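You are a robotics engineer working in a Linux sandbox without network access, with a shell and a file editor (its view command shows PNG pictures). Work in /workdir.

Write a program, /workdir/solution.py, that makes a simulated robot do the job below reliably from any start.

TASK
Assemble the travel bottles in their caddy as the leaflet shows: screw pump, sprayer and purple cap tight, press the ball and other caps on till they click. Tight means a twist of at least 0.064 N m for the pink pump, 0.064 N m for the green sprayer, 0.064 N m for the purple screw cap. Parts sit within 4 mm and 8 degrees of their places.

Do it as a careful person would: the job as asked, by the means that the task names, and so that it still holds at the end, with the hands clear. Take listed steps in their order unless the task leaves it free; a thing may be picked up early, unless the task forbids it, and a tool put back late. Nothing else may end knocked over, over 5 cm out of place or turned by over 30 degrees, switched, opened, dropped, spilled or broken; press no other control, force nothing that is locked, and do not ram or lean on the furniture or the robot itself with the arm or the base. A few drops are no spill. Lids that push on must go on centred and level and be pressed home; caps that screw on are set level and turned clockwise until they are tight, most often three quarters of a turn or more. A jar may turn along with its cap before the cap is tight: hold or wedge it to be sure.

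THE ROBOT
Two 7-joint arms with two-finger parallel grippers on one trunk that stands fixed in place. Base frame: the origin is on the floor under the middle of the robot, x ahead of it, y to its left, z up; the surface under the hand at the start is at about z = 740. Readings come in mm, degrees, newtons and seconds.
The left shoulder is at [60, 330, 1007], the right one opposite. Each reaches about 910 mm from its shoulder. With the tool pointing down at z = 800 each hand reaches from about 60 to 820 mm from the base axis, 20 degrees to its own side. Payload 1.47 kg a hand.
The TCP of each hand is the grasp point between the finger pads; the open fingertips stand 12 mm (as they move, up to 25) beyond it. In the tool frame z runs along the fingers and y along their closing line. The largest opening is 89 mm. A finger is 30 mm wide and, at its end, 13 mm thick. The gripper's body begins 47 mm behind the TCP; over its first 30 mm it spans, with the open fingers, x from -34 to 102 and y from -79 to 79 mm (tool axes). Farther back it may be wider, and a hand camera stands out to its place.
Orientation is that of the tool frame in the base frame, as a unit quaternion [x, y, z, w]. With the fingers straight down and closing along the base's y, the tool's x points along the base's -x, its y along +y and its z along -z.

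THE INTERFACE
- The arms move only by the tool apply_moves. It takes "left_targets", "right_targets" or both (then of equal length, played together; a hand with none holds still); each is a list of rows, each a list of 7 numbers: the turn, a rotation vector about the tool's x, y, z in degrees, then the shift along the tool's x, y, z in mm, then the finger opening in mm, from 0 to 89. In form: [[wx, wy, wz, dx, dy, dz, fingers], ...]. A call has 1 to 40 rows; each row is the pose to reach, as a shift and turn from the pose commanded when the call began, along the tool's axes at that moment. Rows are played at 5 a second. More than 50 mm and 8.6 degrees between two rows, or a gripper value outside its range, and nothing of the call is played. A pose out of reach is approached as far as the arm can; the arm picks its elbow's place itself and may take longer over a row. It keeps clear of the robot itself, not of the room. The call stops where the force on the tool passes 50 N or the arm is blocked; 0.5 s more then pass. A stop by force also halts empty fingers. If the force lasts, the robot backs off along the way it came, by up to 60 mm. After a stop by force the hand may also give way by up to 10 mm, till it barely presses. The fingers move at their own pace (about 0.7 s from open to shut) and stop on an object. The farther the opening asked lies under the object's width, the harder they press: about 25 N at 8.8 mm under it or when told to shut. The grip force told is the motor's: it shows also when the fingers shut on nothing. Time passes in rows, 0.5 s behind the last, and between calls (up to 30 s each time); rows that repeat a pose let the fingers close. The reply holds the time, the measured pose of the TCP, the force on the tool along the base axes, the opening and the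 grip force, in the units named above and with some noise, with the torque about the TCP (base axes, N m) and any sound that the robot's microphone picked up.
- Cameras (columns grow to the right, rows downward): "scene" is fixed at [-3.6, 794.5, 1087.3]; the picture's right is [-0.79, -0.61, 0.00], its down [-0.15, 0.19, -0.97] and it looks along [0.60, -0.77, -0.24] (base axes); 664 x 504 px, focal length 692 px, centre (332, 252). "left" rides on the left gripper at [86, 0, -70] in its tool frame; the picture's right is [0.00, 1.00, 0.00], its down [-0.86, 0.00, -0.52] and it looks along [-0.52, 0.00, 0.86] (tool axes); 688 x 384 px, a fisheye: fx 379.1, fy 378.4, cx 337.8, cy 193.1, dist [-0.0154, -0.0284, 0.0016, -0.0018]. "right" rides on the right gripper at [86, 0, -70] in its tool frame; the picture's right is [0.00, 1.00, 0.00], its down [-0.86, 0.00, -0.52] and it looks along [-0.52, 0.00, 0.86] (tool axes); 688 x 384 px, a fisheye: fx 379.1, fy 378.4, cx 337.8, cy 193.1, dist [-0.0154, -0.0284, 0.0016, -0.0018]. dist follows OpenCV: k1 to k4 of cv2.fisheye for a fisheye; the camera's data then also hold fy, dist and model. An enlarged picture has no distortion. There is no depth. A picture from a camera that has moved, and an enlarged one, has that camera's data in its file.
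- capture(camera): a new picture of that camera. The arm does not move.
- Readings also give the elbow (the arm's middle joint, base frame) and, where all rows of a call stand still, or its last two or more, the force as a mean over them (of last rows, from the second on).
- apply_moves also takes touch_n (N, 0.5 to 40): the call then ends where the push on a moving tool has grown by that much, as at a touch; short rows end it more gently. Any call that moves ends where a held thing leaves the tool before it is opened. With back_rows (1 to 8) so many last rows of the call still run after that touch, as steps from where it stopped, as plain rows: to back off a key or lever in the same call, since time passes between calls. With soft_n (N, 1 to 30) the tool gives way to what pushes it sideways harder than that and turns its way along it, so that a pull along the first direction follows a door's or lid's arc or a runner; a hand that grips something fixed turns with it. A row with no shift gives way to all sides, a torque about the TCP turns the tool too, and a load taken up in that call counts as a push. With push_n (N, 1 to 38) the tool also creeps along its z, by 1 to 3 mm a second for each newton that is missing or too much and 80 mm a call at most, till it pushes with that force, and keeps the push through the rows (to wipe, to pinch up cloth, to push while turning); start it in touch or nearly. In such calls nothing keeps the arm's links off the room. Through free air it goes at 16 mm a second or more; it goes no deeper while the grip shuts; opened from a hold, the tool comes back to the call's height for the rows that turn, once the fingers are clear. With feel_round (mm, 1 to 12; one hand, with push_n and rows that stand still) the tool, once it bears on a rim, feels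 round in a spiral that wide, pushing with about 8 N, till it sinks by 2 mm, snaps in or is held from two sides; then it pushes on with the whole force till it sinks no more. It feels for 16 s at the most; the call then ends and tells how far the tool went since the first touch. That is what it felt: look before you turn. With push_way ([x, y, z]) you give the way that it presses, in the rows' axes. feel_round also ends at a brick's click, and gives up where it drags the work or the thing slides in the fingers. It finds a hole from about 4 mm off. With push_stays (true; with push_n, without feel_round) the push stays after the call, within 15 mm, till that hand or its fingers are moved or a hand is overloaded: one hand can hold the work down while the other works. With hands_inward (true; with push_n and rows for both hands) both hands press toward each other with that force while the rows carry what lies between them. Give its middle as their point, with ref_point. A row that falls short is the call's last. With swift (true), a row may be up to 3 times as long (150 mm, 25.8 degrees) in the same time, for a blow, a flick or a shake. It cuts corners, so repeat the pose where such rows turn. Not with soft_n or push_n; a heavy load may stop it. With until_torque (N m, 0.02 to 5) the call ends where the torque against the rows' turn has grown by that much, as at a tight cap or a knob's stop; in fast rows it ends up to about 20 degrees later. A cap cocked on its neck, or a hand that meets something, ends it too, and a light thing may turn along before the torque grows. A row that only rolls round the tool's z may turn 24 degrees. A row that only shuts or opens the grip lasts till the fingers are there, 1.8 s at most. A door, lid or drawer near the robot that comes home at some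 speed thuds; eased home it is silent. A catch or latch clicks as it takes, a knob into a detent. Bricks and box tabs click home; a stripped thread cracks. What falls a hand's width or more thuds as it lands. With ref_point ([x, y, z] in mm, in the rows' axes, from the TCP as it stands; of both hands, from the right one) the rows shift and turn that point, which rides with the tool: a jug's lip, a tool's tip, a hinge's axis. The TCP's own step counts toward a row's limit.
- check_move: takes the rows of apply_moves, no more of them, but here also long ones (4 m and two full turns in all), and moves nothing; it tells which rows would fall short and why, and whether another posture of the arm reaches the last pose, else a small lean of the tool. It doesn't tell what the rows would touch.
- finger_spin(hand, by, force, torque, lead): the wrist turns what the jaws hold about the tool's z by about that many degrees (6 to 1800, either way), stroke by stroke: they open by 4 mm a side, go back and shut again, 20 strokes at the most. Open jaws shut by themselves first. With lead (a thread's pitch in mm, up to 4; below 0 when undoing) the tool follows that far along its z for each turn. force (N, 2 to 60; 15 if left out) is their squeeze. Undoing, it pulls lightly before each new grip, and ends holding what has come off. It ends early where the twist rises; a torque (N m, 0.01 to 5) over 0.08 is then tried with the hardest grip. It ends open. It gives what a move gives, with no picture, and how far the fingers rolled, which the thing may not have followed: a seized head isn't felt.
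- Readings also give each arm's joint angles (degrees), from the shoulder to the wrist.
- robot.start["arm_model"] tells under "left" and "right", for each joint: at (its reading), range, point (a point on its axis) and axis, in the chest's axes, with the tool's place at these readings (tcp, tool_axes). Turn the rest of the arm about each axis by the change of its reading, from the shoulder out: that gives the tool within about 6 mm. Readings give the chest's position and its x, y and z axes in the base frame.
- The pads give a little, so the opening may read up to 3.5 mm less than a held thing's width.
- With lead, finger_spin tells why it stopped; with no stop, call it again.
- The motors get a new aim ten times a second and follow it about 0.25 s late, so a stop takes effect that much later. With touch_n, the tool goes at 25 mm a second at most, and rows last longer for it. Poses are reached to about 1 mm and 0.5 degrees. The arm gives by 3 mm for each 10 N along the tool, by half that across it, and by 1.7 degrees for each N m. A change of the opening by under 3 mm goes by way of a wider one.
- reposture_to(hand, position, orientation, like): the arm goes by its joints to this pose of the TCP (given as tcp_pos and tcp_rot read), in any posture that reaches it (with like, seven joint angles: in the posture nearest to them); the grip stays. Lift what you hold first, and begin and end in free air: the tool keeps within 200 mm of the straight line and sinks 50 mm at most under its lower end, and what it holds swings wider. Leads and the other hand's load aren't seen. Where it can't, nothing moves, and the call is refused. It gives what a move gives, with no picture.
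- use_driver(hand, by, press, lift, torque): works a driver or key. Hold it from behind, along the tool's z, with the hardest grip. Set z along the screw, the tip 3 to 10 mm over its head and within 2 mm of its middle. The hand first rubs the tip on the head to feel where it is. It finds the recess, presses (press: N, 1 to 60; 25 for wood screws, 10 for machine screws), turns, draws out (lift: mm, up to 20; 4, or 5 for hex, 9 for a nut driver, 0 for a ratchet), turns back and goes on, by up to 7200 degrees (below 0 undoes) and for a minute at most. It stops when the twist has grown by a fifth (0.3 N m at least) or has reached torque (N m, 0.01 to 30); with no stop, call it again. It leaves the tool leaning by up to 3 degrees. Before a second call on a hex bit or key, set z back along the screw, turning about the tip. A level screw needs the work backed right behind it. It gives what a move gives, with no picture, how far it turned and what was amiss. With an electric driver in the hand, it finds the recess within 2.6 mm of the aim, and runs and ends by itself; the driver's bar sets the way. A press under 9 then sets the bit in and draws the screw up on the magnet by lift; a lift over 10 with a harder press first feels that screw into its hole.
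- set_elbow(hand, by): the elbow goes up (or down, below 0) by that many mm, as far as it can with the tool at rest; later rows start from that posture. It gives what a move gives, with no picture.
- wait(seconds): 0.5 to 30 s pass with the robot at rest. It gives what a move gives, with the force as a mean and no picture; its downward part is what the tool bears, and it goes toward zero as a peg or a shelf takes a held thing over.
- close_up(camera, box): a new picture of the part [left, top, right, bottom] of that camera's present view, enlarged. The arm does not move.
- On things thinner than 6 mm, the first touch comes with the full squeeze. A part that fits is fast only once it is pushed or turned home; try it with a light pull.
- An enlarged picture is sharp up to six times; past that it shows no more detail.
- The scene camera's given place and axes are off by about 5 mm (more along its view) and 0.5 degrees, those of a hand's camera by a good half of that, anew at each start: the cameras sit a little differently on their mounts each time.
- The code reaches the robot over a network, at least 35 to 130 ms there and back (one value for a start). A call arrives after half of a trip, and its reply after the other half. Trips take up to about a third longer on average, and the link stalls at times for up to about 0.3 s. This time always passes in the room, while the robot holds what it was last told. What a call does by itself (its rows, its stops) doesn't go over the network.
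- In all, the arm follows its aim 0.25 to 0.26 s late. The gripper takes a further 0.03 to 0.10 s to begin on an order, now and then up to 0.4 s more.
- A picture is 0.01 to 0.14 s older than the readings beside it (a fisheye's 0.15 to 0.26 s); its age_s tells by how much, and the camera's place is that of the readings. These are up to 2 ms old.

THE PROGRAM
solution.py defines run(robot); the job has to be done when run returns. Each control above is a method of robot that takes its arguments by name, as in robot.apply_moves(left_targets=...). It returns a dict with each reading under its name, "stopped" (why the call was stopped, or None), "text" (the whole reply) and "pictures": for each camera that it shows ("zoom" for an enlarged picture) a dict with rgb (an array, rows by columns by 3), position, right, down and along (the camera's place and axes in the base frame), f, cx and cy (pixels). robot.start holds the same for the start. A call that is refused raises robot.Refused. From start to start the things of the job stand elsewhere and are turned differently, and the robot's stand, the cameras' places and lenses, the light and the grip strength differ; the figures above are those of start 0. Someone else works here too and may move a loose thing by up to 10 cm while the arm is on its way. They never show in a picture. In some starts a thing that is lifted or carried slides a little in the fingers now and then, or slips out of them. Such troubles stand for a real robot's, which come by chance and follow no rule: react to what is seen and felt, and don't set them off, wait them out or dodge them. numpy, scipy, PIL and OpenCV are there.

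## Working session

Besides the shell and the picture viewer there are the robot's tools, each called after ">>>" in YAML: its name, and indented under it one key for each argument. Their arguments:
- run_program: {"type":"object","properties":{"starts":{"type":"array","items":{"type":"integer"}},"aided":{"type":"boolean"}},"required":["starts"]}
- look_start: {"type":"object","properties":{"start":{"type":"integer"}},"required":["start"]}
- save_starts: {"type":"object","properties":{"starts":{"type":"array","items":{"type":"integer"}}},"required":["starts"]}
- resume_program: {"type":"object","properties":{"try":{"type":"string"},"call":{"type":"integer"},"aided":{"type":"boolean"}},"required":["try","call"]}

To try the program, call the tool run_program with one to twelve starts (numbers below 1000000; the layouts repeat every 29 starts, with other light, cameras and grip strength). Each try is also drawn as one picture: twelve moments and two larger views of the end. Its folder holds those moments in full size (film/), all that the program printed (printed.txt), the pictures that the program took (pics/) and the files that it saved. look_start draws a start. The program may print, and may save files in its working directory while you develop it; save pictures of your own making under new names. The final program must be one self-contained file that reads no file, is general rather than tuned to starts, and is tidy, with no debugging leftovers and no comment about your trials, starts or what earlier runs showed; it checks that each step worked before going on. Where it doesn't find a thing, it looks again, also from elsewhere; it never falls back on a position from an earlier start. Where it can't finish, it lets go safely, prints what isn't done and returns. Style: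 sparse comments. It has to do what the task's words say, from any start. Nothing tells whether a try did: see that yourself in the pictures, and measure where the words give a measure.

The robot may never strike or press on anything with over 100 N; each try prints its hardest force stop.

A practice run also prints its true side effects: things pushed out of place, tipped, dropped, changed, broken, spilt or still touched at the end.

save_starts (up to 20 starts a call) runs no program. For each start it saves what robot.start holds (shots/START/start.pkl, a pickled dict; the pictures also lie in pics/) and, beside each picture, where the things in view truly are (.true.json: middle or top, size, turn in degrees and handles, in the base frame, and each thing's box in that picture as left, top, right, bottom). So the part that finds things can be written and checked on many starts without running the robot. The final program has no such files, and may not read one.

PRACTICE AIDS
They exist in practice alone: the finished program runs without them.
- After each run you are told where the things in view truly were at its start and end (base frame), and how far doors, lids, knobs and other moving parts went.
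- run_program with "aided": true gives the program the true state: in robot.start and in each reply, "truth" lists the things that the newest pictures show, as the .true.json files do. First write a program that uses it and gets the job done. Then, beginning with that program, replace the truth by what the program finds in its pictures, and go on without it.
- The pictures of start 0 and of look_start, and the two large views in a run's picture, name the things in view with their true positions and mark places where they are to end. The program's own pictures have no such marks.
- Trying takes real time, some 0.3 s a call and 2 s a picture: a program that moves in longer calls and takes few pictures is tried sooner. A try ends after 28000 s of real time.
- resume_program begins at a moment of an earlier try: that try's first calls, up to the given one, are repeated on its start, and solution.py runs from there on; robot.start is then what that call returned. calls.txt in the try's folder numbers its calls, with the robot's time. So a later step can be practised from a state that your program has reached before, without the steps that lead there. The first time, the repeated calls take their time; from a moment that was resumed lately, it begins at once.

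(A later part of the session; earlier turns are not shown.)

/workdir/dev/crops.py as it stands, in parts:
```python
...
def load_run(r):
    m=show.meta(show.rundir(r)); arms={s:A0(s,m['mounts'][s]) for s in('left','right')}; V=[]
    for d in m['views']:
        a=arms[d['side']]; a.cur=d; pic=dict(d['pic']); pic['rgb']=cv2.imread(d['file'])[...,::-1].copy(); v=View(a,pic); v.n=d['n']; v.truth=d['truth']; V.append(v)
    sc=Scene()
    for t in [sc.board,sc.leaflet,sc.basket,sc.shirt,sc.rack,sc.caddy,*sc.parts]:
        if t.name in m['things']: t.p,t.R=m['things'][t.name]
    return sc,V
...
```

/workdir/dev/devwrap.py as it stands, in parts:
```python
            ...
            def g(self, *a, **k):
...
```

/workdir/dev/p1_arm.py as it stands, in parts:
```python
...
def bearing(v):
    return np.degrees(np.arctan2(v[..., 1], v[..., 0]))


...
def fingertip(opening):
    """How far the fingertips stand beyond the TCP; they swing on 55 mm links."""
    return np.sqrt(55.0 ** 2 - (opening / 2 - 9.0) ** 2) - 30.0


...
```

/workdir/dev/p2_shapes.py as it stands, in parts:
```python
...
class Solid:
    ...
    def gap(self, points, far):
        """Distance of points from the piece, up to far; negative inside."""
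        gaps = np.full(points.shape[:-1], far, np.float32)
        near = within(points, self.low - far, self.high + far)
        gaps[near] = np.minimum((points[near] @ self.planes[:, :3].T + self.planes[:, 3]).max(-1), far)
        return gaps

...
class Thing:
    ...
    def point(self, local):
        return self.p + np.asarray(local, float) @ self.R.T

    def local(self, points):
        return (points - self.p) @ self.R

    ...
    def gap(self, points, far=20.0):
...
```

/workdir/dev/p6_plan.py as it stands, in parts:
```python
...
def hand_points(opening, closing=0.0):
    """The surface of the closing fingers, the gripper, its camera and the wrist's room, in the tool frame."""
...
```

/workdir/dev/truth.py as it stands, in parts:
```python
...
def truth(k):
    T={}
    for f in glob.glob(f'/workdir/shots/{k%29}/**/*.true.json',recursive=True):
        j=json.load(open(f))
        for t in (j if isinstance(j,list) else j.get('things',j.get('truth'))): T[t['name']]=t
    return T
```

>>> run_program:
  starts: [292,293,294,295,296,297,298,299,300,301,302,303]
  aided: true

```text
start 292: the program ran to its end; ended at 923 s after 736 calls; force stops 0; side effects: none; picture: runs/036_start292/film.png
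truly, at the start (base frame, mm): white bottle caddy middle [472.0, 387.0, 762.0], turned 17.0 degrees; pink travel bottle middle [266.0, 236.0, 786.0], turned 15.0 degrees; green travel bottle middle [456.0, 184.0, 786.0], turned 100.0 degrees; purple travel bottle middle [324.0, 53.0, 786.0], turned -103.0 degrees; pink pump middle [298.0, -74.0, 761.0], turned 102.0 degrees; pink bottle cap middle [448.0, 101.0, 762.0], turned 14.0 degrees; green sprayer middle [287.0, -46.0, 766.0], turned -140.0 degrees; green bottle cap middle [214.0, 24.0, 753.0], turned -110.0 degrees; white roller ball middle [475.0, 42.0, 769.0], turned -91.0 degrees; purple screw cap middle [384.0, 133.0, 763.0], turned 88.0 degrees; wooden pump rack middle [473.0, -34.0, 780.0], turned -91.0 degrees; blue felt board middle [391.0, 128.0, 744.0], turned -91.0 degrees; lilac t-shirt middle [497.0, 598.0, 788.0]; white washing basket middle [475.0, 590.0, 785.0], turned -180.0 degrees; travel bottle leaflet middle [716.0, 130.0, 873.0], turned -91.0 degrees
truly, at the end (base frame, mm): white bottle caddy middle [476.0, 381.0, 762.0], turned 13.0 degrees; pink travel bottle middle [417.0, 368.0, 790.0], turned 36.0 degrees; green travel bottle middle [476.0, 382.0, 790.0], turned 116.0 degrees; purple travel bottle middle [534.0, 394.0, 790.0], turned -46.0 degrees; pink pump middle [417.0, 368.0, 810.0], turned -90.0 degrees; pink bottle cap middle [417.0, 368.0, 847.0], turned 64.0 degrees; green sprayer middle [476.0, 382.0, 809.0], turned 88.0 degrees; green bottle cap middle [476.0, 382.0, 846.0], turned -25.0 degrees; white roller ball middle [534.0, 394.0, 832.0], turned -38.0 degrees; purple screw cap middle [534.0, 394.0, 832.0], turned 108.0 degrees; lilac t-shirt middle [497.0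, 598.0, 788.0]; white washing basket middle [475.0, 590.0, 785.0], turned -180.0 degrees; folded lilac t-shirt middle [419.0, -384.0, 769.0], turned -89.0 degrees; folded lilac t-shirt middle [436.0, -379.0, 749.0], turned -91.0 degrees
TROUBLE 156 the left arm was stopped on its way (stopped in row 19 (left hand): the held thing left the tool; the commanded pose is now the measured one)
Setback: the left arm was stopped on its way (stopped in row 19 (left hand): the held thing left the tool; the commanded pose is now the measured one).
All parts are in place and fast.
finished 9 calls 736 sim 923.1 cpu 95

start 293: the program ran to its end; ended at 1222 s after 900 calls; force stops 0; side effects: none; picture: runs/036_start293/film.png
truly, at the start (base frame, mm): white bottle caddy middle [356.0, -64.0, 762.0], turned -101.0 degrees; pink travel bottle middle [667.0, 166.0, 757.0], turned 88.0 degrees; green travel bottle middle [518.0, 315.0, 778.0], turned -157.0 degrees; purple travel bottle middle [662.0, -16.0, 778.0], turned 171.0 degrees; pink pump middle [627.0, -15.0, 765.0], turned 71.0 degrees; pink bottle cap middle [325.0, 97.0, 754.0], turned 67.0 degrees; green sprayer middle [645.0, 101.0, 758.0], turned -11.0 degrees; green bottle cap middle [488.0, -269.0, 761.0], turned 166.0 degrees; white roller ball middle [570.0, -75.0, 769.0], turned -90.0 degrees; purple screw cap middle [331.0, -228.0, 755.0], turned -168.0 degrees; wooden pump rack middle [570.0, -150.0, 780.0], turned -90.0 degrees; blue felt board middle [485.0, 10.0, 744.0], turned -90.0 degrees; lilac t-shirt middle [597.0, 498.0, 788.0]; white washing basket middle [575.0, 490.0, 785.0], turned -180.0 degrees; folded lilac t-shirt middle [519.0, -484.0, 769.0], turned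 -89.0 degrees; folded lilac t-shirt middle [536.0, -479.0, 749.0], turned -91.0 degrees
truly, at the end (base frame, mm): white bottle caddy middle [376.0, -54.0, 762.0], turned -101.0 degrees; pink travel bottle middle [388.0, 5.0, 790.0], turned 110.0 degrees; green travel bottle middle [376.0, -53.0, 790.0], turned 86.0 degrees; purple travel bottle middle [364.0, -114.0, 790.0], turned 170.0 degrees; pink pump middle [388.0, 5.0, 810.0], turned 7.0 degrees; pink bottle cap middle [388.0, 5.0, 847.0], turned 3.0 degrees; green sprayer middle [376.0, -53.0, 809.0], turned 91.0 degrees; green bottle cap middle [376.0, -53.0, 846.0], turned -176.0 degrees; purple screw cap middle [364.0, -114.0, 832.0], turned 165.0 degrees; lilac t-shirt middle [597.0, 498.0, 788.0]; folded lilac t-shirt middle [519.0, -484.0, 769.0], turned -89.0 degrees; white washing basket middle [575.0, 490.0, 785.0], turned -180.0 degrees; folded lilac t-shirt middle [536.0, -479.0, 749.0], turned -91.0 degrees
TROUBLE 187 the pink bottle is not where it was
Setback: the pink bottle is not where it was.
TROUBLE 570 the left arm was stopped on its way (stopped in row 9 (left hand): the held thing left the tool; the commanded pose is now the measured one)
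Setback: the left arm was stopped on its way (stopped in row 9 (left hand): the held thing left the tool; the commanded pose is now the measured one).
TROUBLE 646 the purple screw cap is not in sight
Setback: the purple screw cap is not in sight.
All parts are in place and fast.
finished 9 calls 900 sim 1222.3 cpu 131

start 294: the program ran to its end; ended at 833 s after 648 calls; force stops 0; side effects: none; picture: runs/036_start294/film.png
truly, at the start (base frame, mm): white bottle caddy middle [508.0, 2.0, 762.0], turned -85.0 degrees; pink travel bottle middle [562.0, 248.0, 786.0], turned 48.0 degrees; green travel bottle middle [647.0, 289.0, 786.0], turned -43.0 degrees; purple travel bottle middle [695.0, 196.0, 778.0], turned 27.0 degrees; pink pump middle [388.0, 119.0, 761.0], turned -175.0 degrees; pink bottle cap middle [637.0, 135.0, 762.0], turned 126.0 degrees; green sprayer middle [425.0, 38.0, 761.0], turned -129.0 degrees; green bottle cap middle [381.0, -94.0, 761.0], turned -118.0 degrees; white roller ball middle [597.0, -16.0, 769.0], turned -92.0 degrees; purple screw cap middle [418.0, -32.0, 763.0], turned 164.0 degrees; blue felt board middle [515.0, 72.0, 744.0], turned -92.0 degrees; wooden pump rack middle [595.0, -92.0, 780.0], turned -92.0 degrees
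truly, at the end (base frame, mm): white bottle caddy middle [518.0, 2.0, 762.0], turned -85.0 degrees; pink travel bottle middle [513.0, 62.0, 790.0], turned 23.0 degrees; green travel bottle middle [518.0, 2.0, 790.0], turned -79.0 degrees; purple travel bottle middle [522.0, -58.0, 790.0], turned 24.0 degrees; pink pump middle [513.0, 62.0, 810.0], turned -51.0 degrees; pink bottle cap middle [513.0, 62.0, 847.0], turned 84.0 degrees; green sprayer middle [518.0, 2.0, 809.0], turned -162.0 degrees; green bottle cap middle [518.0, 2.0, 846.0], turned -130.0 degrees; white roller ball middle [522.0, -58.0, 832.0], turned -111.0 degrees; purple screw cap middle [522.0, -58.0, 832.0], turned -150.0 degrees; folded lilac t-shirt middle [569.0, -434.0, 769.0], turned -89.0 degrees; white washing basket middle [625.0, 540.0, 785.0], turned -180.0 degrees; lilac t-shirt middle [647.0, 548.0, 788.0]; folded lilac t-shirt middle [586.0, -429.0, 749.0], turned -91.0 degrees
All parts are in place and fast.
finished 9 calls 648 sim 832.5 cpu 85

start 295: the program ran to its end; ended at 1074 s after 835 calls; force stops 0; side effects: none; picture: runs/036_start295/film.png
truly, at the start (base frame, mm): white bottle caddy middle [466.0, -82.0, 762.0], turned -92.0 degrees; pink travel bottle middle [599.0, 13.0, 786.0], turned -96.0 degrees; green travel bottle middle [412.0, 165.0, 786.0], turned 141.0 degrees; purple travel bottle middle [376.0, -158.0, 786.0], turned 163.0 degrees; pink pump middle [537.0, -257.0, 761.0], turned -176.0 degrees; pink bottle cap middle [310.0, -52.0, 754.0], turned 91.0 degrees; green sprayer middle [402.0, -69.0, 761.0], turned 131.0 degrees; green bottle cap middle [617.0, -61.0, 761.0], turned 11.0 degrees; white roller ball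 middle [578.0, -172.0, 769.0], turned -92.0 degrees; purple screw cap middle [405.0, -381.0, 752.0], turned 177.0 degrees; blue felt board middle [496.0, -84.0, 744.0], turned -92.0 degrees; wooden pump rack middle [576.0, -247.0, 780.0], turned -92.0 degrees; lilac t-shirt middle [597.0, 398.0, 788.0]; white washing basket middle [575.0, 390.0, 785.0], turned -180.0 degrees
truly, at the end (base frame, mm): white bottle caddy middle [475.0, -74.0, 762.0], turned -93.0 degrees; pink travel bottle middle [478.0, -14.0, 790.0], turned -110.0 degrees; green travel bottle middle [475.0, -74.0, 790.0], turned 115.0 degrees; purple travel bottle middle [472.0, -135.0, 790.0], turned 167.0 degrees; pink pump middle [478.0, -14.0, 810.0], turned -103.0 degrees; pink bottle cap middle [478.0, -14.0, 847.0], turned 94.0 degrees; green sprayer middle [475.0, -74.0, 809.0], turned -20.0 degrees; green bottle cap middle [475.0, -74.0, 846.0], turned 48.0 degrees; white roller ball middle [472.0, -135.0, 832.0], turned -116.0 degrees; purple screw cap middle [472.0, -135.0, 832.0], turned 103.0 degrees; lilac t-shirt middle [597.0, 398.0, 788.0]; white washing basket middle [575.0, 390.0, 785.0], turned -180.0 degrees; folded lilac t-shirt middle [519.0, -584.0, 769.0], turned -89.0 degrees; folded lilac t-shirt middle [536.0, -579.0, 749.0], turned -91.0 degrees
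TROUBLE 193 something is in the way to the pink pump
Setback: something is in the way to the pink pump.
TROUBLE 406 something is in the way to the pink pump
Setback: something is in the way to the pink pump.
All parts are in place and fast.
finished 9 calls 835 sim 1074.4 cpu 147

start 296: the program ran to its end; ended at 988 s after 770 calls; force stops 0; side effects: none; picture: runs/036_start296/film.png
truly, at the start (base frame, mm): white bottle caddy middle [482.0, 1.0, 762.0], turned -115.0 degrees; pink travel bottle middle [780.0, 13.0, 757.0], turned -91.0 degrees; green travel bottle middle [566.0, 222.0, 786.0], turned 167.0 degrees; purple travel bottle middle [632.0, 338.0, 780.0], turned 157.0 degrees; pink pump middle [646.0, -236.0, 769.0], turned 6.0 degrees; pink bottle cap middle [506.0, -244.0, 762.0], turned 96.0 degrees; green sprayer middle [493.0, -122.0, 766.0], turned -172.0 degrees; green bottle cap middle [699.0, 64.0, 761.0], turned 59.0 degrees; white roller ball middle [681.0, -58.0, 769.0], turned -90.0 degrees; purple screw cap middle [604.0, -46.0, 763.0], turned -86.0 degrees; blue felt board middle [597.0, 27.0, 744.0], turned -90.0 degrees; wooden pump rack middle [681.0, -134.0, 780.0], turned -90.0 degrees; folded lilac t-shirt middle [619.0, -484.0, 769.0], turned -89.0 degrees; folded lilac t-shirt middle [636.0, -479.0, 749.0], turned -91.0 degrees
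truly, at the end (base frame, mm): white bottle caddy middle [512.0, 21.0, 762.0], turned -120.0 degrees; pink travel bottle middle [542.0, 73.0, 790.0], turned -73.0 degrees; green travel bottle middle [512.0, 21.0, 790.0], turned 138.0 degrees; purple travel bottle middle [482.0, -31.0, 790.0], turned 61.0 degrees; pink pump middle [542.0, 73.0, 810.0], turned -7.0 degrees; pink bottle cap middle [542.0, 73.0, 847.0], turned 155.0 degrees; green sprayer middle [512.0, 21.0, 809.0], turned -175.0 degrees; green bottle cap middle [512.0, 21.0, 846.0], turned 60.0 degrees; white roller ball middle [482.0, -31.0, 832.0], turned -114.0 degrees; purple screw cap middle [482.0, -31.0, 832.0], turned -114.0 degrees; folded lilac t-shirt middle [619.0, -484.0, 769.0], turned -89.0 degrees
All parts are in place and fast.
finished 9 calls 770 sim 987.6 cpu 108

start 297: the program ran to its end; ended at 899 s after 726 calls; force stops 0; side effects: none; picture: runs/036_start297/film.png
truly, at the start (base frame, mm): white bottle caddy middle [492.0, -46.0, 762.0], turned -112.0 degrees; pink travel bottle middle [401.0, 208.0, 786.0], turned 91.0 degrees; green travel bottle middle [672.0, 154.0, 786.0], turned -65.0 degrees; purple travel bottle middle [561.0, 220.0, 786.0], turned 92.0 degrees; pink pump middle [708.0, 77.0, 757.0], turned -178.0 degrees; pink bottle cap middle [361.0, -88.0, 753.0], turned -98.0 degrees; green sprayer middle [756.0, -229.0, 758.0], turned 7.0 degrees; green bottle cap middle [479.0, -224.0, 761.0], turned -38.0 degrees; white roller ball middle [620.0, -125.0, 769.0], turned -90.0 degrees; purple screw cap middle [709.0, -259.0, 755.0], turned 84.0 degrees; wooden pump rack middle [620.0, -200.0, 780.0], turned -90.0 degrees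; blue felt board middle [535.0, -40.0, 744.0], turned -90.0 degrees; lilac t-shirt middle [647.0, 448.0, 788.0]; white washing basket middle [625.0, 440.0, 785.0], turned -180.0 degrees
truly, at the end (base frame, mm): white bottle caddy middle [504.0, -45.0, 762.0], turned -113.0 degrees; pink travel bottle middle [527.0, 10.0, 790.0], turned 73.0 degrees; green travel bottle middle [504.0, -45.0, 790.0], turned -122.0 degrees; purple travel bottle middle [480.0, -101.0, 790.0], turned 22.0 degrees; pink pump middle [527.0, 10.0, 810.0], turned -99.0 degrees; pink bottle cap middle [527.0, 10.0, 847.0], turned 2.0 degrees; green sprayer middle [504.0, -45.0, 809.0], turned -107.0 degrees; green bottle cap middle [504.0, -45.0, 846.0], turned -35.0 degrees; white roller ball middle [480.0, -101.0, 832.0], turned -115.0 degrees; purple screw cap middle [480.0, -101.0, 832.0], turned 73.0 degrees; lilac t-shirt middle [647.0, 448.0, 788.0]; folded lilac t-shirt middle [569.0, -534.0, 769.0], turned -89.0 degrees; white washing basket middle [625.0, 440.0, 785.0], turned -180.0 degrees; folded lilac t-shirt middle [586.0, -529.0, 749.0], turned -91.0 degrees
All parts are in place and fast.
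finished 9 calls 726 sim 899.3 cpu 96

start 298: the program ran to its end; ended at 1097 s after 839 calls; force stops 0; side effects: none; picture: runs/036_start298/film.png
truly, at the start (base frame, mm): white bottle caddy middle [548.0, 29.0, 762.0], turned -154.0 degrees; pink travel bottle middle [529.0, 197.0, 786.0], turned -110.0 degrees; green travel bottle middle [464.0, 223.0, 786.0], turned -138.0 degrees; purple travel bottle middle [666.0, 219.0, 786.0], turned 16.0 degrees; pink pump middle [504.0, -143.0, 761.0], turned 52.0 degrees; pink bottle cap middle [379.0, -46.0, 754.0], turned 3.0 degrees; green sprayer middle [435.0, -199.0, 766.0], turned 87.0 degrees; green bottle cap middle [660.0, 137.0, 761.0], turned 163.0 degrees; white roller ball middle [645.0, -86.0, 769.0], turned -93.0 degrees; purple screw cap middle [370.0, -312.0, 755.0], turned -31.0 degrees; wooden pump rack middle [641.0, -162.0, 780.0], turned -93.0 degrees; blue felt board middle [564.0, 2.0, 744.0], turned -93.0 degrees; lilac t-shirt middle [647.0, 448.0, 788.0]; white washing basket middle [625.0, 440.0, 785.0], turned -180.0 degrees
truly, at the end (base frame, mm): white bottle caddy middle [562.0, 23.0, 762.0], turned -155.0 degrees; pink travel bottle middle [616.0, 48.0, 790.0], turned -128.0 degrees; green travel bottle middle [562.0, 23.0, 790.0], turned -141.0 degrees; purple travel bottle middle [507.0, -2.0, 790.0], turned -7.0 degrees; pink pump middle [616.0, 48.0, 810.0], turned 31.0 degrees; pink bottle cap middle [616.0, 48.0, 847.0], turned 44.0 degrees; green sprayer middle [562.0, 23.0, 809.0], turned -166.0 degrees; green bottle cap middle [562.0, 23.0, 846.0], turned 119.0 degrees; purple screw cap middle [507.0, -2.0, 832.0], turned -31.0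 degrees; folded lilac t-shirt middle [569.0, -534.0, 769.0], turned -89.0 degrees; lilac t-shirt middle [647.0, 448.0, 788.0]; folded lilac t-shirt middle [586.0, -529.0, 749.0], turned -91.0 degrees; white washing basket middle [625.0, 440.0, 785.0], turned -180.0 degrees
TROUBLE 147 the purple bottle has slipped
Setback: the purple bottle has slipped.
TROUBLE 704 the fingers missed the green cap
Setback: the fingers missed the green cap.
All parts are in place and fast.
finished 9 calls 839 sim 1097.4 cpu 114

start 299: the program ran to its end; ended at 861 s after 684 calls; force stops 0; side effects: none; picture: runs/036_start299/film.png
truly, at the start (base frame, mm): white bottle caddy middle [392.0, -62.0, 762.0], turned -17.0 degrees; pink travel bottle middle [530.0, 250.0, 786.0], turned 75.0 degrees; green travel bottle middle [538.0, 164.0, 786.0], turned -105.0 degrees; purple travel bottle middle [317.0, 58.0, 778.0], turned -119.0 degrees; pink pump middle [682.0, 91.0, 771.0], turned 168.0 degrees; pink bottle cap middle [607.0, 34.0, 762.0], turned -83.0 degrees; green sprayer middle [442.0, -197.0, 761.0], turned -110.0 degrees; green bottle cap middle [525.0, 100.0, 761.0], turned -59.0 degrees; white roller ball middle [570.0, -75.0, 769.0], turned -90.0 degrees; purple screw cap middle [496.0, -157.0, 763.0], turned -124.0 degrees; wooden pump rack middle [570.0, -150.0, 780.0], turned -90.0 degrees; blue felt board middle [485.0, 10.0, 744.0], turned -90.0 degrees; folded lilac t-shirt middle [519.0, -484.0, 769.0], turned -89.0 degrees; folded lilac t-shirt middle [536.0, -479.0, 749.0], turned -91.0 degrees
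truly, at the end (base frame, mm): white bottle caddy middle [419.0, -60.0, 762.0], turned -17.0 degrees; pink travel bottle middle [361.0, -42.0, 790.0], turned 29.0 degrees; green travel bottle middle [419.0, -60.0, 790.0], turned -139.0 degrees; purple travel bottle middle [475.0, -77.0, 790.0], turned -147.0 degrees; pink pump middle [361.0, -42.0, 810.0], turned 70.0 degrees; pink bottle cap middle [361.0, -42.0, 847.0], turned -93.0 degrees; green sprayer middle [419.0, -60.0, 809.0], turned -54.0 degrees; green bottle cap middle [419.0, -60.0, 846.0], turned -51.0 degrees; white roller ball middle [475.0, -77.0, 832.0], turned -84.0 degrees; purple screw cap middle [475.0, -77.0, 832.0], turned -147.0 degrees; lilac t-shirt middle [597.0, 498.0, 788.0]; folded lilac t-shirt middle [519.0, -484.0, 769.0], turned -89.0 degrees; white washing basket middle [575.0, 490.0, 785.0], turned -180.0 degrees; folded lilac t-shirt middle [536.0, -479.0, 749.0], turned -91.0 degrees
All parts are in place and fast.
finished 9 calls 684 sim 861.3 cpu 95

start 300: the program ran to its end; ended at 979 s after 770 calls; force stops 0; side effects: none; picture: runs/036_start300/film.png
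truly, at the start (base frame, mm): white bottle caddy middle [433.0, 300.0, 762.0], turned -64.0 degrees; pink travel bottle middle [247.0, 213.0, 786.0], turned -128.0 degrees; green travel bottle middle [247.0, 6.0, 786.0], turned -143.0 degrees; purple travel bottle middle [555.0, 18.0, 778.0], turned -76.0 degrees; pink pump middle [530.0, 225.0, 757.0], turned -43.0 degrees; pink bottle cap middle [382.0, -155.0, 762.0], turned -70.0 degrees; green sprayer middle [530.0, -104.0, 761.0], turned 82.0 degrees; green bottle cap middle [218.0, -130.0, 753.0], turned -94.0 degrees; white roller ball middle [470.0, -25.0, 769.0], turned -90.0 degrees; purple screw cap middle [260.0, -205.0, 763.0], turned -171.0 degrees; wooden pump rack middle [470.0, -101.0, 780.0], turned -90.0 degrees; blue felt board middle [385.0, 60.0, 744.0], turned -90.0 degrees; travel bottle leaflet middle [697.0, 89.0, 873.0], turned -87.0 degrees; lilac t-shirt middle [498.0, 548.0, 788.0]; white washing basket middle [475.0, 540.0, 785.0], turned 180.0 degrees
truly, at the end (base frame, mm): white bottle caddy middle [440.0, 267.0, 762.0], turned -64.0 degrees; pink travel bottle middle [414.0, 321.0, 790.0], turned -100.0 degrees; green travel bottle middle [441.0, 268.0, 790.0], turned -109.0 degrees; purple travel bottle middle [466.0, 214.0, 790.0], turned -48.0 degrees; pink pump middle [414.0, 321.0, 810.0], turned 75.0 degrees; pink bottle cap middle [414.0, 321.0, 847.0], turned 0.0 degrees; green sprayer middle [441.0, 268.0, 809.0], turned 101.0 degrees; green bottle cap middle [441.0, 268.0, 846.0], turned 144.0 degrees; white roller ball middle [466.0, 214.0, 832.0], turned -52.0 degrees; purple screw cap middle [466.0, 214.0, 832.0], turned -105.0 degrees; lilac t-shirt middle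 [498.0, 548.0, 788.0]; white washing basket middle [475.0, 540.0, 785.0], turned 180.0 degrees; folded lilac t-shirt middle [419.0, -434.0, 769.0], turned -89.0 degrees; folded lilac t-shirt middle [436.0, -429.0, 749.0], turned -91.0 degrees
All parts are in place and fast.
finished 9 calls 770 sim 979.3 cpu 112

start 301: the program ran to its end; ended at 953 s after 745 calls; force stops 0; side effects: none; picture: runs/036_start301/film.png
truly, at the start (base frame, mm): white bottle caddy middle [557.0, 166.0, 762.0], turned -172.0 degrees; pink travel bottle middle [393.0, 285.0, 786.0], turned 166.0 degrees; green travel bottle middle [714.0, 136.0, 778.0], turned -84.0 degrees; purple travel bottle middle [411.0, 148.0, 786.0], turned -132.0 degrees; pink pump middle [535.0, -37.0, 760.0], turned 136.0 degrees; pink bottle cap middle [412.0, 216.0, 762.0], turned -34.0 degrees; green sprayer middle [395.0, -42.0, 761.0], turned -79.0 degrees; green bottle cap middle [491.0, -97.0, 761.0], turned 118.0 degrees; white roller ball middle [596.0, 65.0, 769.0], turned -91.0 degrees; purple screw cap middle [387.0, 93.0, 763.0], turned -131.0 degrees; blue felt board middle [513.0, 151.0, 744.0], turned -91.0 degrees; wooden pump rack middle [595.0, -11.0, 780.0], turned -91.0 degrees
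truly, at the end (base frame, mm): white bottle caddy middle [572.0, 164.0, 762.0], turned -172.0 degrees; pink travel bottle middle [632.0, 172.0, 790.0], turned 155.0 degrees; green travel bottle middle [572.0, 164.0, 790.0], turned -75.0 degrees; purple travel bottle middle [512.0, 156.0, 790.0], turned -130.0 degrees; pink pump middle [632.0, 172.0, 810.0], turned -16.0 degrees; pink bottle cap middle [632.0, 172.0, 847.0], turned -32.0 degrees; green sprayer middle [572.0, 164.0, 809.0], turned -156.0 degrees; green bottle cap middle [572.0, 164.0, 846.0], turned 160.0 degrees; white roller ball middle [512.0, 156.0, 832.0], turned -60.0 degrees; purple screw cap middle [512.0, 156.0, 832.0], turned -105.0 degrees; white washing basket middle [625.0, 590.0, 785.0], turned -180.0 degrees; lilac t-shirt middle [647.0, 598.0, 788.0]; folded lilac t-shirt middle [569.0, -384.0, 769.0], turned -89.0 degrees
TROUBLE 168 the green sprayer is not where it was
Setback: the green sprayer is not where it was.
All parts are in place and fast.
finished 9 calls 745 sim 952.7 cpu 102

start 302: the program ran to its end; ended at 1023 s after 831 calls; force stops 0; side effects: none; picture: runs/036_start302/film.png
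truly, at the start (base frame, mm): white bottle caddy middle [402.0, 220.0, 762.0], turned 103.0 degrees; pink travel bottle middle [631.0, 166.0, 786.0], turned -56.0 degrees; green travel bottle middle [543.0, 229.0, 786.0], turned 120.0 degrees; purple travel bottle middle [577.0, 334.0, 786.0], turned 70.0 degrees; pink pump middle [394.0, -109.0, 762.0], turned -92.0 degrees; pink bottle cap middle [418.0, -65.0, 762.0], turned 50.0 degrees; green sprayer middle [797.0, -185.0, 758.0], turned -119.0 degrees; green bottle cap middle [687.0, 164.0, 753.0], turned 90.0 degrees; white roller ball middle [616.0, -21.0, 769.0], turned -90.0 degrees; purple screw cap middle [395.0, 17.0, 763.0], turned 167.0 degrees; wooden pump rack middle [616.0, -97.0, 780.0], turned -90.0 degrees; blue felt board middle [531.0, 64.0, 744.0], turned -90.0 degrees
truly, at the end (base frame, mm): white bottle caddy middle [485.0, 239.0, 762.0], turned 102.0 degrees; pink travel bottle middle [498.0, 181.0, 790.0], turned 33.0 degrees; green travel bottle middle [485.0, 239.0, 790.0], turned 119.0 degrees; purple travel bottle middle [471.0, 298.0, 790.0], turned 33.0 degrees; pink pump middle [498.0, 181.0, 810.0], turned -164.0 degrees; pink bottle cap middle [498.0, 181.0, 847.0], turned 80.0 degrees; green sprayer middle [485.0, 239.0, 809.0], turned 77.0 degrees; green bottle cap middle [485.0, 239.0, 846.0], turned 77.0 degrees; purple screw cap middle [471.0, 298.0, 832.0], turned -157.0 degrees; folded lilac t-shirt middle [569.0, -434.0, 769.0], turned -89.0 degrees; white washing basket middle [625.0, 540.0, 785.0], turned 180.0 degrees; lilac t-shirt middle [648.0, 548.0, 788.0]; folded lilac t-shirt middle [586.0, -429.0, 749.0], turned -91.0 degrees
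TROUBLE 77 the left arm was stopped on its way (stopped in row 10 (left hand): the held thing left the tool; the commanded pose is now the measured one)
Setback: the left arm was stopped on its way (stopped in row 10 (left hand): the held thing left the tool; the commanded pose is now the measured one).
TROUBLE 700 the left arm was stopped on its way (stopped in row 11 (left hand): the held thing left the tool; the commanded pose is now the measured one)
Setback: the left arm was stopped on its way (stopped in row 11 (left hand): the held thing left the tool; the commanded pose is now the measured one).
All parts are in place and fast.
finished 9 calls 831 sim 1022.6 cpu 103

start 303: the program ran to its end; ended at 969 s after 788 calls; force stops 0; side effects: none; picture: runs/036_start303/film.png
truly, at the start (base frame, mm): white bottle caddy middle [368.0, 38.0, 762.0], turned -89.0 degrees; pink travel bottle middle [274.0, -121.0, 786.0], turned 165.0 degrees; green travel bottle middle [445.0, 284.0, 786.0], turned 72.0 degrees; purple travel bottle middle [298.0, 133.0, 786.0], turned -142.0 degrees; pink pump middle [438.0, 27.0, 762.0], turned 3.0 degrees; pink bottle cap middle [333.0, -154.0, 762.0], turned 141.0 degrees; green sprayer middle [348.0, -230.0, 766.0], turned 15.0 degrees; green bottle cap middle [486.0, 23.0, 761.0], turned 138.0 degrees; white roller ball middle [467.0, -73.0, 769.0], turned -95.0 degrees; purple screw cap middle [280.0, 44.0, 763.0], turned 175.0 degrees; wooden pump rack middle [460.0, -148.0, 780.0], turned -95.0 degrees; blue felt board middle [390.0, 20.0, 744.0], turned -95.0 degrees; lilac t-shirt middle [497.0, 498.0, 788.0]; white washing basket middle [475.0, 490.0, 785.0], turned -180.0 degrees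; travel bottle leaflet middle [722.0, 86.0, 873.0], turned -104.0 degrees; folded lilac t-shirt middle [419.0, -484.0, 769.0], turned -89.0 degrees
truly, at the end (base frame, mm): white bottle caddy middle [375.0, 36.0, 762.0], turned -90.0 degrees; pink travel bottle middle [375.0, 96.0, 790.0], turned -171.0 degrees; green travel bottle middle [375.0, 36.0, 790.0], turned 31.0 degrees; purple travel bottle middle [375.0, -25.0, 790.0], turned -168.0 degrees; pink pump middle [375.0, 96.0, 810.0], turned -116.0 degrees; pink bottle cap middle [375.0, 96.0, 847.0], turned 174.0 degrees; green sprayer middle [375.0, 36.0, 809.0], turned 139.0 degrees; green bottle cap middle [375.0, 36.0, 846.0], turned 137.0 degrees; white roller ball middle [375.0, -25.0, 832.0], turned -90.0 degrees; purple screw cap middle [375.0, -25.0, 832.0], turned 128.0 degrees; lilac t-shirt middle [497.0, 498.0, 788.0]; white washing basket middle [475.0, 490.0, 785.0], turned -180.0 degrees; folded lilac t-shirt middle [419.0, -484.0, 769.0], turned -89.0 degrees; folded lilac t-shirt middle [436.0, -479.0, 749.0], turned -91.0 degrees
TROUBLE 465 the right arm was stopped on its way (stopped in row 8 (right hand): the held thing left the tool; the commanded pose is now the measured one)
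Setback: the right arm was stopped on its way (stopped in row 8 (right hand): the held thing left the tool; the commanded pose is now the measured one).
All parts are in place and fast.
finished 9 calls 788 sim 968.7 cpu 113
```

```bash
cd /workdir/dev; grep "fit caddy\|> drag\|TROUBLE" ../runs/036_start302/log.txt | sed 's/moved.*p\[/p[/; s/truetilt.*//' | cut -c1-120 | head -9; t() { f=../runs/036_start$1/log.txt; n=$(grep -n "TROUBLE" $f | sed -n "$2p" | cut -d: -f1); echo "== $1"; sed -n "$((n-$3)),${n}p" $f | sed 's/ j \[[^]]*\]//; s/Tz [-0-9.]* //' | cut -c1-170; }; t 293 1 7; t 295 1 9; t 295 2 9; t 298 2 9; t 301 1 6
```

```text
    fit caddy [19, 24, 4, 29, 6, 21] like 0.53 p[402.1 220.6 747.5] tilt 0.0 az 103 ERR[ 0.1  0.6 -0.5] 
 > drag (caddy,caddy,caddy,caddy)
   fit caddy [36] like 0.50 p[402.2 220.1 747.5] tilt 0.0 az 103 ERR[ 0.2  0.1 -0.5] 
   fit caddy [44] like 0.51 p[417.3 219.9 747.5] tilt 0.0 az 103 ERR[ 0.3 -0.1 -0.5] 
   fit caddy [60, 64] like 0.58 p[416.5 218.9 747.5] tilt 0.0 az 103 ERR[-0.5 -1.1 -0.5] 
    !! TROUBLE the left arm was stopped on its way (stopped in row 10 (left hand): the held thing left the tool; the com
    fit caddy [95, 105, 100, 102] like 0.53 p[471.6 242.1 747.5] tilt 0.0 az 103 ERR[ 0.6  0.1 -0.5] 
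   fit caddy [122, 126] like 0.60 p[471.2 240.8 747.5] tilt 0.0 az 103 ERR[ 0.2 -1.2 -0.5] 
   fit caddy [122, 126, 141] like 0.61 p[471.3 241.6 747.5] tilt 0.0 az 103 ERR[ 0.3 -0.4 -0.5] 
== 293
   > route right [470.9  96.1 916. ] yaw49/lean15
    #181 r 19  t256 [469.6  94.6 914.9] F [0.  0.1 0. ] w 43.5 g 0.0 
   > route right [419.8 140.  916. ] yaw94/lean15
    #185 r 7  t259 [420.8 138.2 916. ] F [0.3 0.3 1. ] w 43.5 g 0.0 
   = examine (v183,v187) cpu 0.4
  > check_loose (v183,v187) pink bottle
   fit pink bottle [183, 187] like 0.16 moved [-13.4  -3.5 -16.7] p[433.2 156.4 764.6] tilt 72.6 az -92 ERR[  0.7 -21.8  10.9] truetilt 90
   !! TROUBLE the pink bottle is not where it was
== 295
    #186 l 4  t228 [ 400.7  295.  1031.1] F [0.6 0.4 0.2] w 7.6 g 0.0 
    #187 l 5  t230 [435.3 120.3 993.9] F [ 0.5 -0.2 -0.5] w 7.6 g 0.0 
    #188 l 6  t232 [475.  -99.3 949.2] F [ 0.4  0.3 -0.8] w 7.6 g 0.1 
    #189 l 8  t235 [ 504.7 -276.5  834.4] F [-0.3  0.2 -0.5] w 7.6 g 0.1 
   > check_loose (v191) pink pump
    fit pink pump [191] like 0.54 moved [-0.8 -0.7 -0. ] p[ 534.4 -253.1  760.8] tilt 90.1 az 94 ERR[-0.2 -1.6  0.9] truetilt 90
   #192 l 1  t238 [ 517.8 -274.6  807.7] F [0.4 0.1 0.1] w 7.6 g 0.0 
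   > close_on left pink pump [ 527.1 -275.2  782.2] yaw-90/lean30
    #193 l 1 {'touch_n': 4.0} t240 [ 524.6 -276.5  786.7] F [-0.9  0.4  1.3] w 7.6 g 0.2 ["stopped in row 1 (left hand): the force on the tool changed by as much as was a
    !! TROUBLE something is in the way to the pink pump
== 295
   = best_shelf (pink pump,(right,right)) cpu 4.6
  > take pink pump (9.15,399,(right,right))
   > route right [ 507.2 -277.5  830.9] yaw-86/lean23
    #402 r 10  t526 [ 508.7 -276.7  830.9] F [-0.1  0.1  0.5] w 7.5 g 0.0 
   > check_loose (v404) pink pump
    fit pink pump [404] like 0.58 moved [-0.3  1.2 -0. ] p[ 534.4 -251.1  760.6] tilt 90.0 az 94 ERR[-0.3  0.4  0.6] truetilt 90
   #405 r 1  t528 [ 516.1 -275.6  804.9] F [ 0.6 -0.3  0.4] w 7.5 g 0.1 
   > close_on right pink pump [ 527.8 -274.9  780.1] yaw-86/lean22
    #406 r 1 {'touch_n': 4.0} t530 [ 525.9 -274.8  786.2] F [-0.4  0.5 -0.4] w 7.5 g 0.0 ["stopped in row 1 (right hand): the force on the tool changed by as much as was 
    !! TROUBLE something is in the way to the pink pump
== 298
   > route left [660.3 136.5 837.5] yaw-18/lean0
    #698 l 7  t922 [660.8 138.  838.4] F [-0.3 -0.2  0.7] w 34.7 g 0.1 
   > check_loose (v700) green cap
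    fit green cap [700] like 0.58 moved [ 0.2  0.1 -0. ] p[660.5 136.5 747.9] tilt 0.0 az -1 ERR[-0.5 -0.5 -0.1] truetilt 0
   #701 l 1  t924 [660.3 135.9 812. ] F [-0.9 -0.6 -0.4] w 34.7 g 0.0 
   > close_on left green cap [660.5 136.5 782.5] yaw-18/lean0
    #702 l 1 {'touch_n': 4.0} t927 [659.8 137.3 780.6] F [-0.1  0.6 -0.7] w 34.7 g 0.2 
    #703 l 2  t928 [660.1 136.1 781.4] F [-0.8 -1.   0.5] w 34.7 g 0.0 
    #704 l 1  t929 [660.1 136.2 781.5] F [-0.9 -0.9  0.2] w 0.1 g 22.7 
    !! TROUBLE the fingers missed the green cap
== 301
    #162 l 10  t194 [407.  -69.3 885. ] F [-0.2 -0.5 -0.4] w 43.7 g 0.1 
   > route left [410.  -22.1 885.8] yaw-4/lean15
    #166 l 6  t198 [410.3 -21.5 885.8] F [-0.3  0.3  0.1] w 43.1 g 0.1 
   = examine (v164,v168) cpu 0.3
  > check_loose (v164,v168) green sprayer
   fit green sprayer [164, 168] like 0.15 moved [-6.9  2.2 -0.5] p[381.3 -41.1 763.2] tilt 113.2 az -168 ERR[ 6.2  1.1 -6.2] truetilt 128
   !! TROUBLE the green sprayer is not where it was
```

```bash
cd /workdir/dev; f=../runs/036_start295/log.txt; grep -v "^ *#" $f | grep "pink pump\|TROUBLE" | grep -v "found\|check_lo\|close_on\|examine\|release\|bring\|best_shelf" | cut -c1-150 | head -40; python3 show.py 2 450 s295 191 404 s298 700 s301 164
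```

```text
  > find_parts (v3,v5,v10,v12) (pink bottle,green bottle,purple bottle,pink pump)
> fetch (pink pump,green sprayer)
 > plan pink pump
 > study pink pump None
   fit pink pump [172, 179] like 0.68 moved [-1.1 -0.9 -0.1] p[ 535.2 -252.4  760.8] tilt 90.1 az 94 ERR[ 0.6 -0.8  0.9] truetilt 90
 > plan pink pump 8.00
 > relay pink pump True
  > take pink pump (4.46,239,(left,left))
    fit pink pump [191] like 0.54 moved [-0.8 -0.7 -0. ] p[ 534.4 -253.1  760.8] tilt 90.1 az 94 ERR[-0.2 -1.6  0.9] truetilt 90
    !! TROUBLE something is in the way to the pink pump
  > find_parts (v204,v206,v210,v212) (pink pump,green sprayer,roller ball,purple screw cap)
> fetch (pink pump,green sprayer)
 > plan pink pump
> fetch (pink pump,green sprayer)
> fetch (pink pump)
 > plan pink pump
 > study pink pump None
   fit pink pump [393, 397] like 0.68 moved [ 0.2 -0.8  0.9] p[ 534.7 -252.3  760.6] tilt 90.0 az 94 ERR[ 0.1 -0.8  0.6] truetilt 90
 > plan pink pump 8.00
 > relay pink pump True
  > take pink pump (9.15,399,(right,right))
    fit pink pump [404] like 0.58 moved [-0.3  1.2 -0. ] p[ 534.4 -251.1  760.6] tilt 90.0 az 94 ERR[-0.3  0.4  0.6] truetilt 90
    !! TROUBLE something is in the way to the pink pump
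  > find_parts (v417,v419,v422,v424) (pink pump,roller ball,purple screw cap,green cap)
> fetch (pink pump)
 > plan pink pump
 > study pink pump None
   fit pink pump [446, 450] like 0.70 moved [-0.1 -0.3  1.1] p[ 534.5 -251.4  761.4] tilt 89.9 az 94 ERR[-0.2  0.1  1.4] truetilt 90
 > plan pink pump 8.00
 > relay pink pump True
  > take pink pump (3.83,409,(right,right))
    fit pink pump [457] like 0.61 moved [-0.5 -0.3 -0. ] p[ 534.  -251.8  761.4] tilt 89.9 az 94 ERR[-0.7 -0.3  1.4] truetilt 90
  > put_down right pink pump
     fit pink pump [467] like 0.75 moved [-0.3  1.2 -0.1] p[489.8 112.  794. ] tilt 92.7 az 135 ERR[ 0.7  0.1 -0.7] truetilt 96
     fit pink pump [467] like 0.72 moved [0.2 0.5 1.4] p[490.9 111.9 791.7] tilt 93.2 az 136 ERR[ 1.8  0.  -3. ] truetilt 96
> fetch (pink pump)
 > plan pink pump
 > study pink pump left
   fit pink pump [479, 483] like 0.74 moved [0.1 0.5 0.4] p[489.6 111.9 761.7] tilt 94.4 az 135 ERR[0.5 0.  0.1] truetilt 94
 > plan pink pump 10.50
```

View /workdir/dev/v.png

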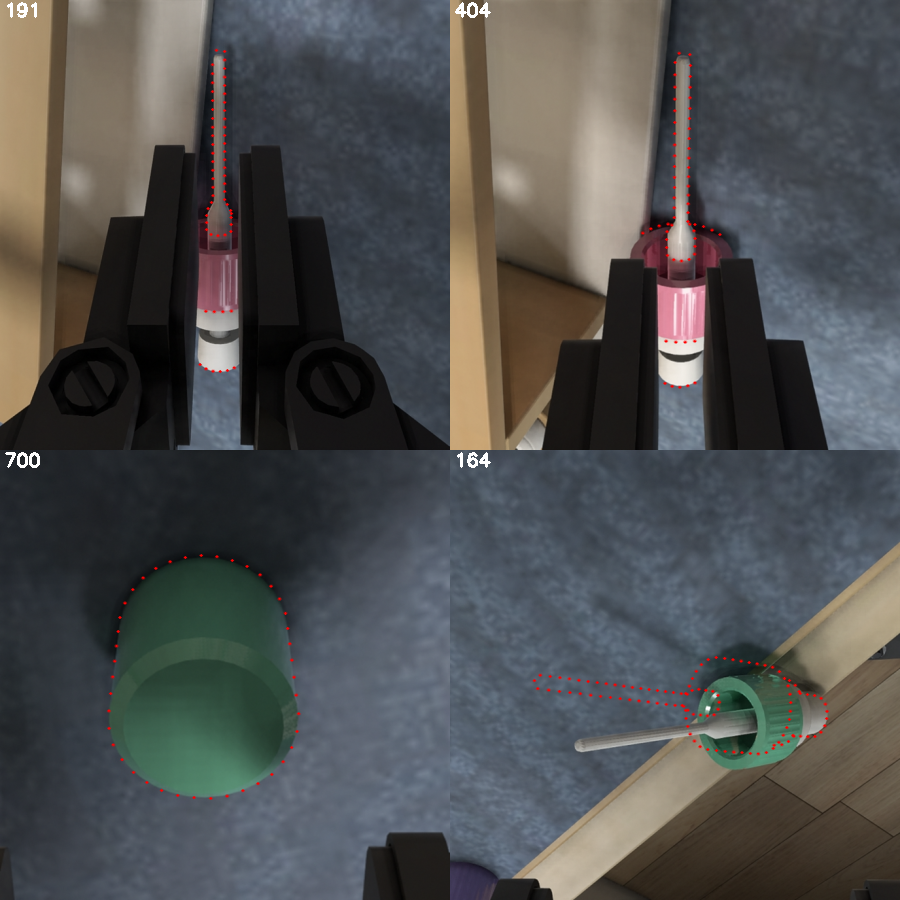

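```bash
cd /workdir/dev; grep "found green cap" ../runs/036_start298/log.txt | cut -c1-110; cat > t_touch.py <<'E'
from crops import *
sc,V=load_run('036_start295'); M={v.n:v for v in V}
for n,p in ((191,[524.6,-276.5,786.7]),(404,[525.9,-274.8,786.2])):
    R=M[n].R; p=np.array(p); t=M[n].truth['wooden pump rack']; print(t['centre'],t['yaw'],sc.rack.p,bearing(sc.rack.R[:,0]))
    pts=p+hand_points(8)@R.T; g=sc.rack.gap(pts,20); k=g.argmin(); print('gap',g[k],hand_points(8)[k],sc.rack.local(pts[k]), 'floor',pts[:,2].min())
    for name,z,y in(('plate top',64,-20),('plate bottom',60,-20),('base',4,-28)):
        e=(sc.rack.point([[x,y,z] for x in np.arange(-30,89,1.)])-p)@R; e=e[abs(e[:,0])<15]; print(name,'y,depth',abs(e[:,1]).min().round(1),(fingertip(7.6)-e[:,2]).mean().round(1))
E
python3 t_touch.py
```

```text
     found green cap p[660.1 137.2 747.9] tilt 0.0 az -1 ERR[ 0.1  0.2 -0.1] truetilt 0
     found green cap p[660.2 137.5 747.8] tilt 0.0 az -0 ERR[ 0.2  0.5 -0.2] truetilt 0
     found green cap p[650.6 206.6 747.8] tilt 0.0 az 1 ERR[ 0.6  0.6 -0.2] truetilt 0
[576.0, -247.0, 780.0] -92.0 [ 575.76 -246.    747.98] -92.40489555578482
gap 4.737448 [-15.   -33.61 -15.73] [ 10.26 -24.74  60.44] floor 753.9293092854109
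plate top y,depth 36.3 37.2
plate bottom y,depth 34.6 33.3
base y,depth 4.0 -17.7
[576.0, -247.0, 780.0] -92.0 [ 575.76 -246.    747.98] -92.40489555578482
gap 1.9348831 [ 15.   -33.61 -15.73] [ 43.04 -21.93  65.45] floor 756.8253467188282
plate top y,depth 34.9 37.7
plate bottom y,depth 33.4 34.0
base y,depth 4.8 -14.8
```

```bash
cd /workdir; ls; ls dev | head -80; wc -l dev/p*.py; cat dev/build.py
```

```text
dev
pics
runs
shots
solution.py
start0
__pycache__
bak
build.py
cal-0.5.pkl
cal-1.pkl
cal0.pkl
cat.py
collect.py
cover.py
crops.py
devwrap.py
dl.py
e.py
ed.py
elb.py
ends.pkl
errs.py
ex.py
fake.py
fk.py
held.pkl
ins.py
lg.sh
lib0.py
m_left_0.png
m_left_16.png
m_left_24.png
m_left_8.png
m_right_0.png
m_right_16.png
m_right_24.png
m_right_8.png
m_scene_0.png
m_scene_12.png
m_scene_18.png
m_scene_24.png
m_scene_6.png
mont.py
o0.txt
o1.txt
ok.py
p1_arm.py
p2_shapes.py
p3_view.py
p4_things.py
p5_scene.py
p6_plan.py
p7_job.py
pa.sh
pa0.txt
pa1.txt
pa2.txt
plan_all.py
rect.py
refind.py
show.py
t1.py
t2.py
t3.py
t4.py
t5.py
t6.py
t7.py
t8.py
t9.py
t_ball.py
t_cal.py
t_cal2.py
t_caps.py
t_caps2.py
t_caps3.py
t_col.py
t_col2.py
t_ends.py
t_ends2.py
t_ends3.py
t_first.py
t_first2.py
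t_flip.py
  304 dev/p1_arm.py
  135 dev/p2_shapes.py
  225 dev/p3_view.py
  124 dev/p4_things.py
  345 dev/p5_scene.py
  140 dev/p6_plan.py
  689 dev/p7_job.py
   58 dev/plan_all.py
 2020 total
import sys,glob
s=''.join(open(f).read() for f in sorted(glob.glob('/workdir/dev/p[1-9]_*.py')))
if 'final' not in sys.argv:
    for a in sys.argv[1:]: s+='\n'+open(f'/workdir/dev/{a}.py').read()
    s+=open('/workdir/dev/devwrap.py').read()
compile(s,'solution.py','exec'); open('/workdir/solution.py','w').write(s); print(len(s.split('\n')),'lines')
```

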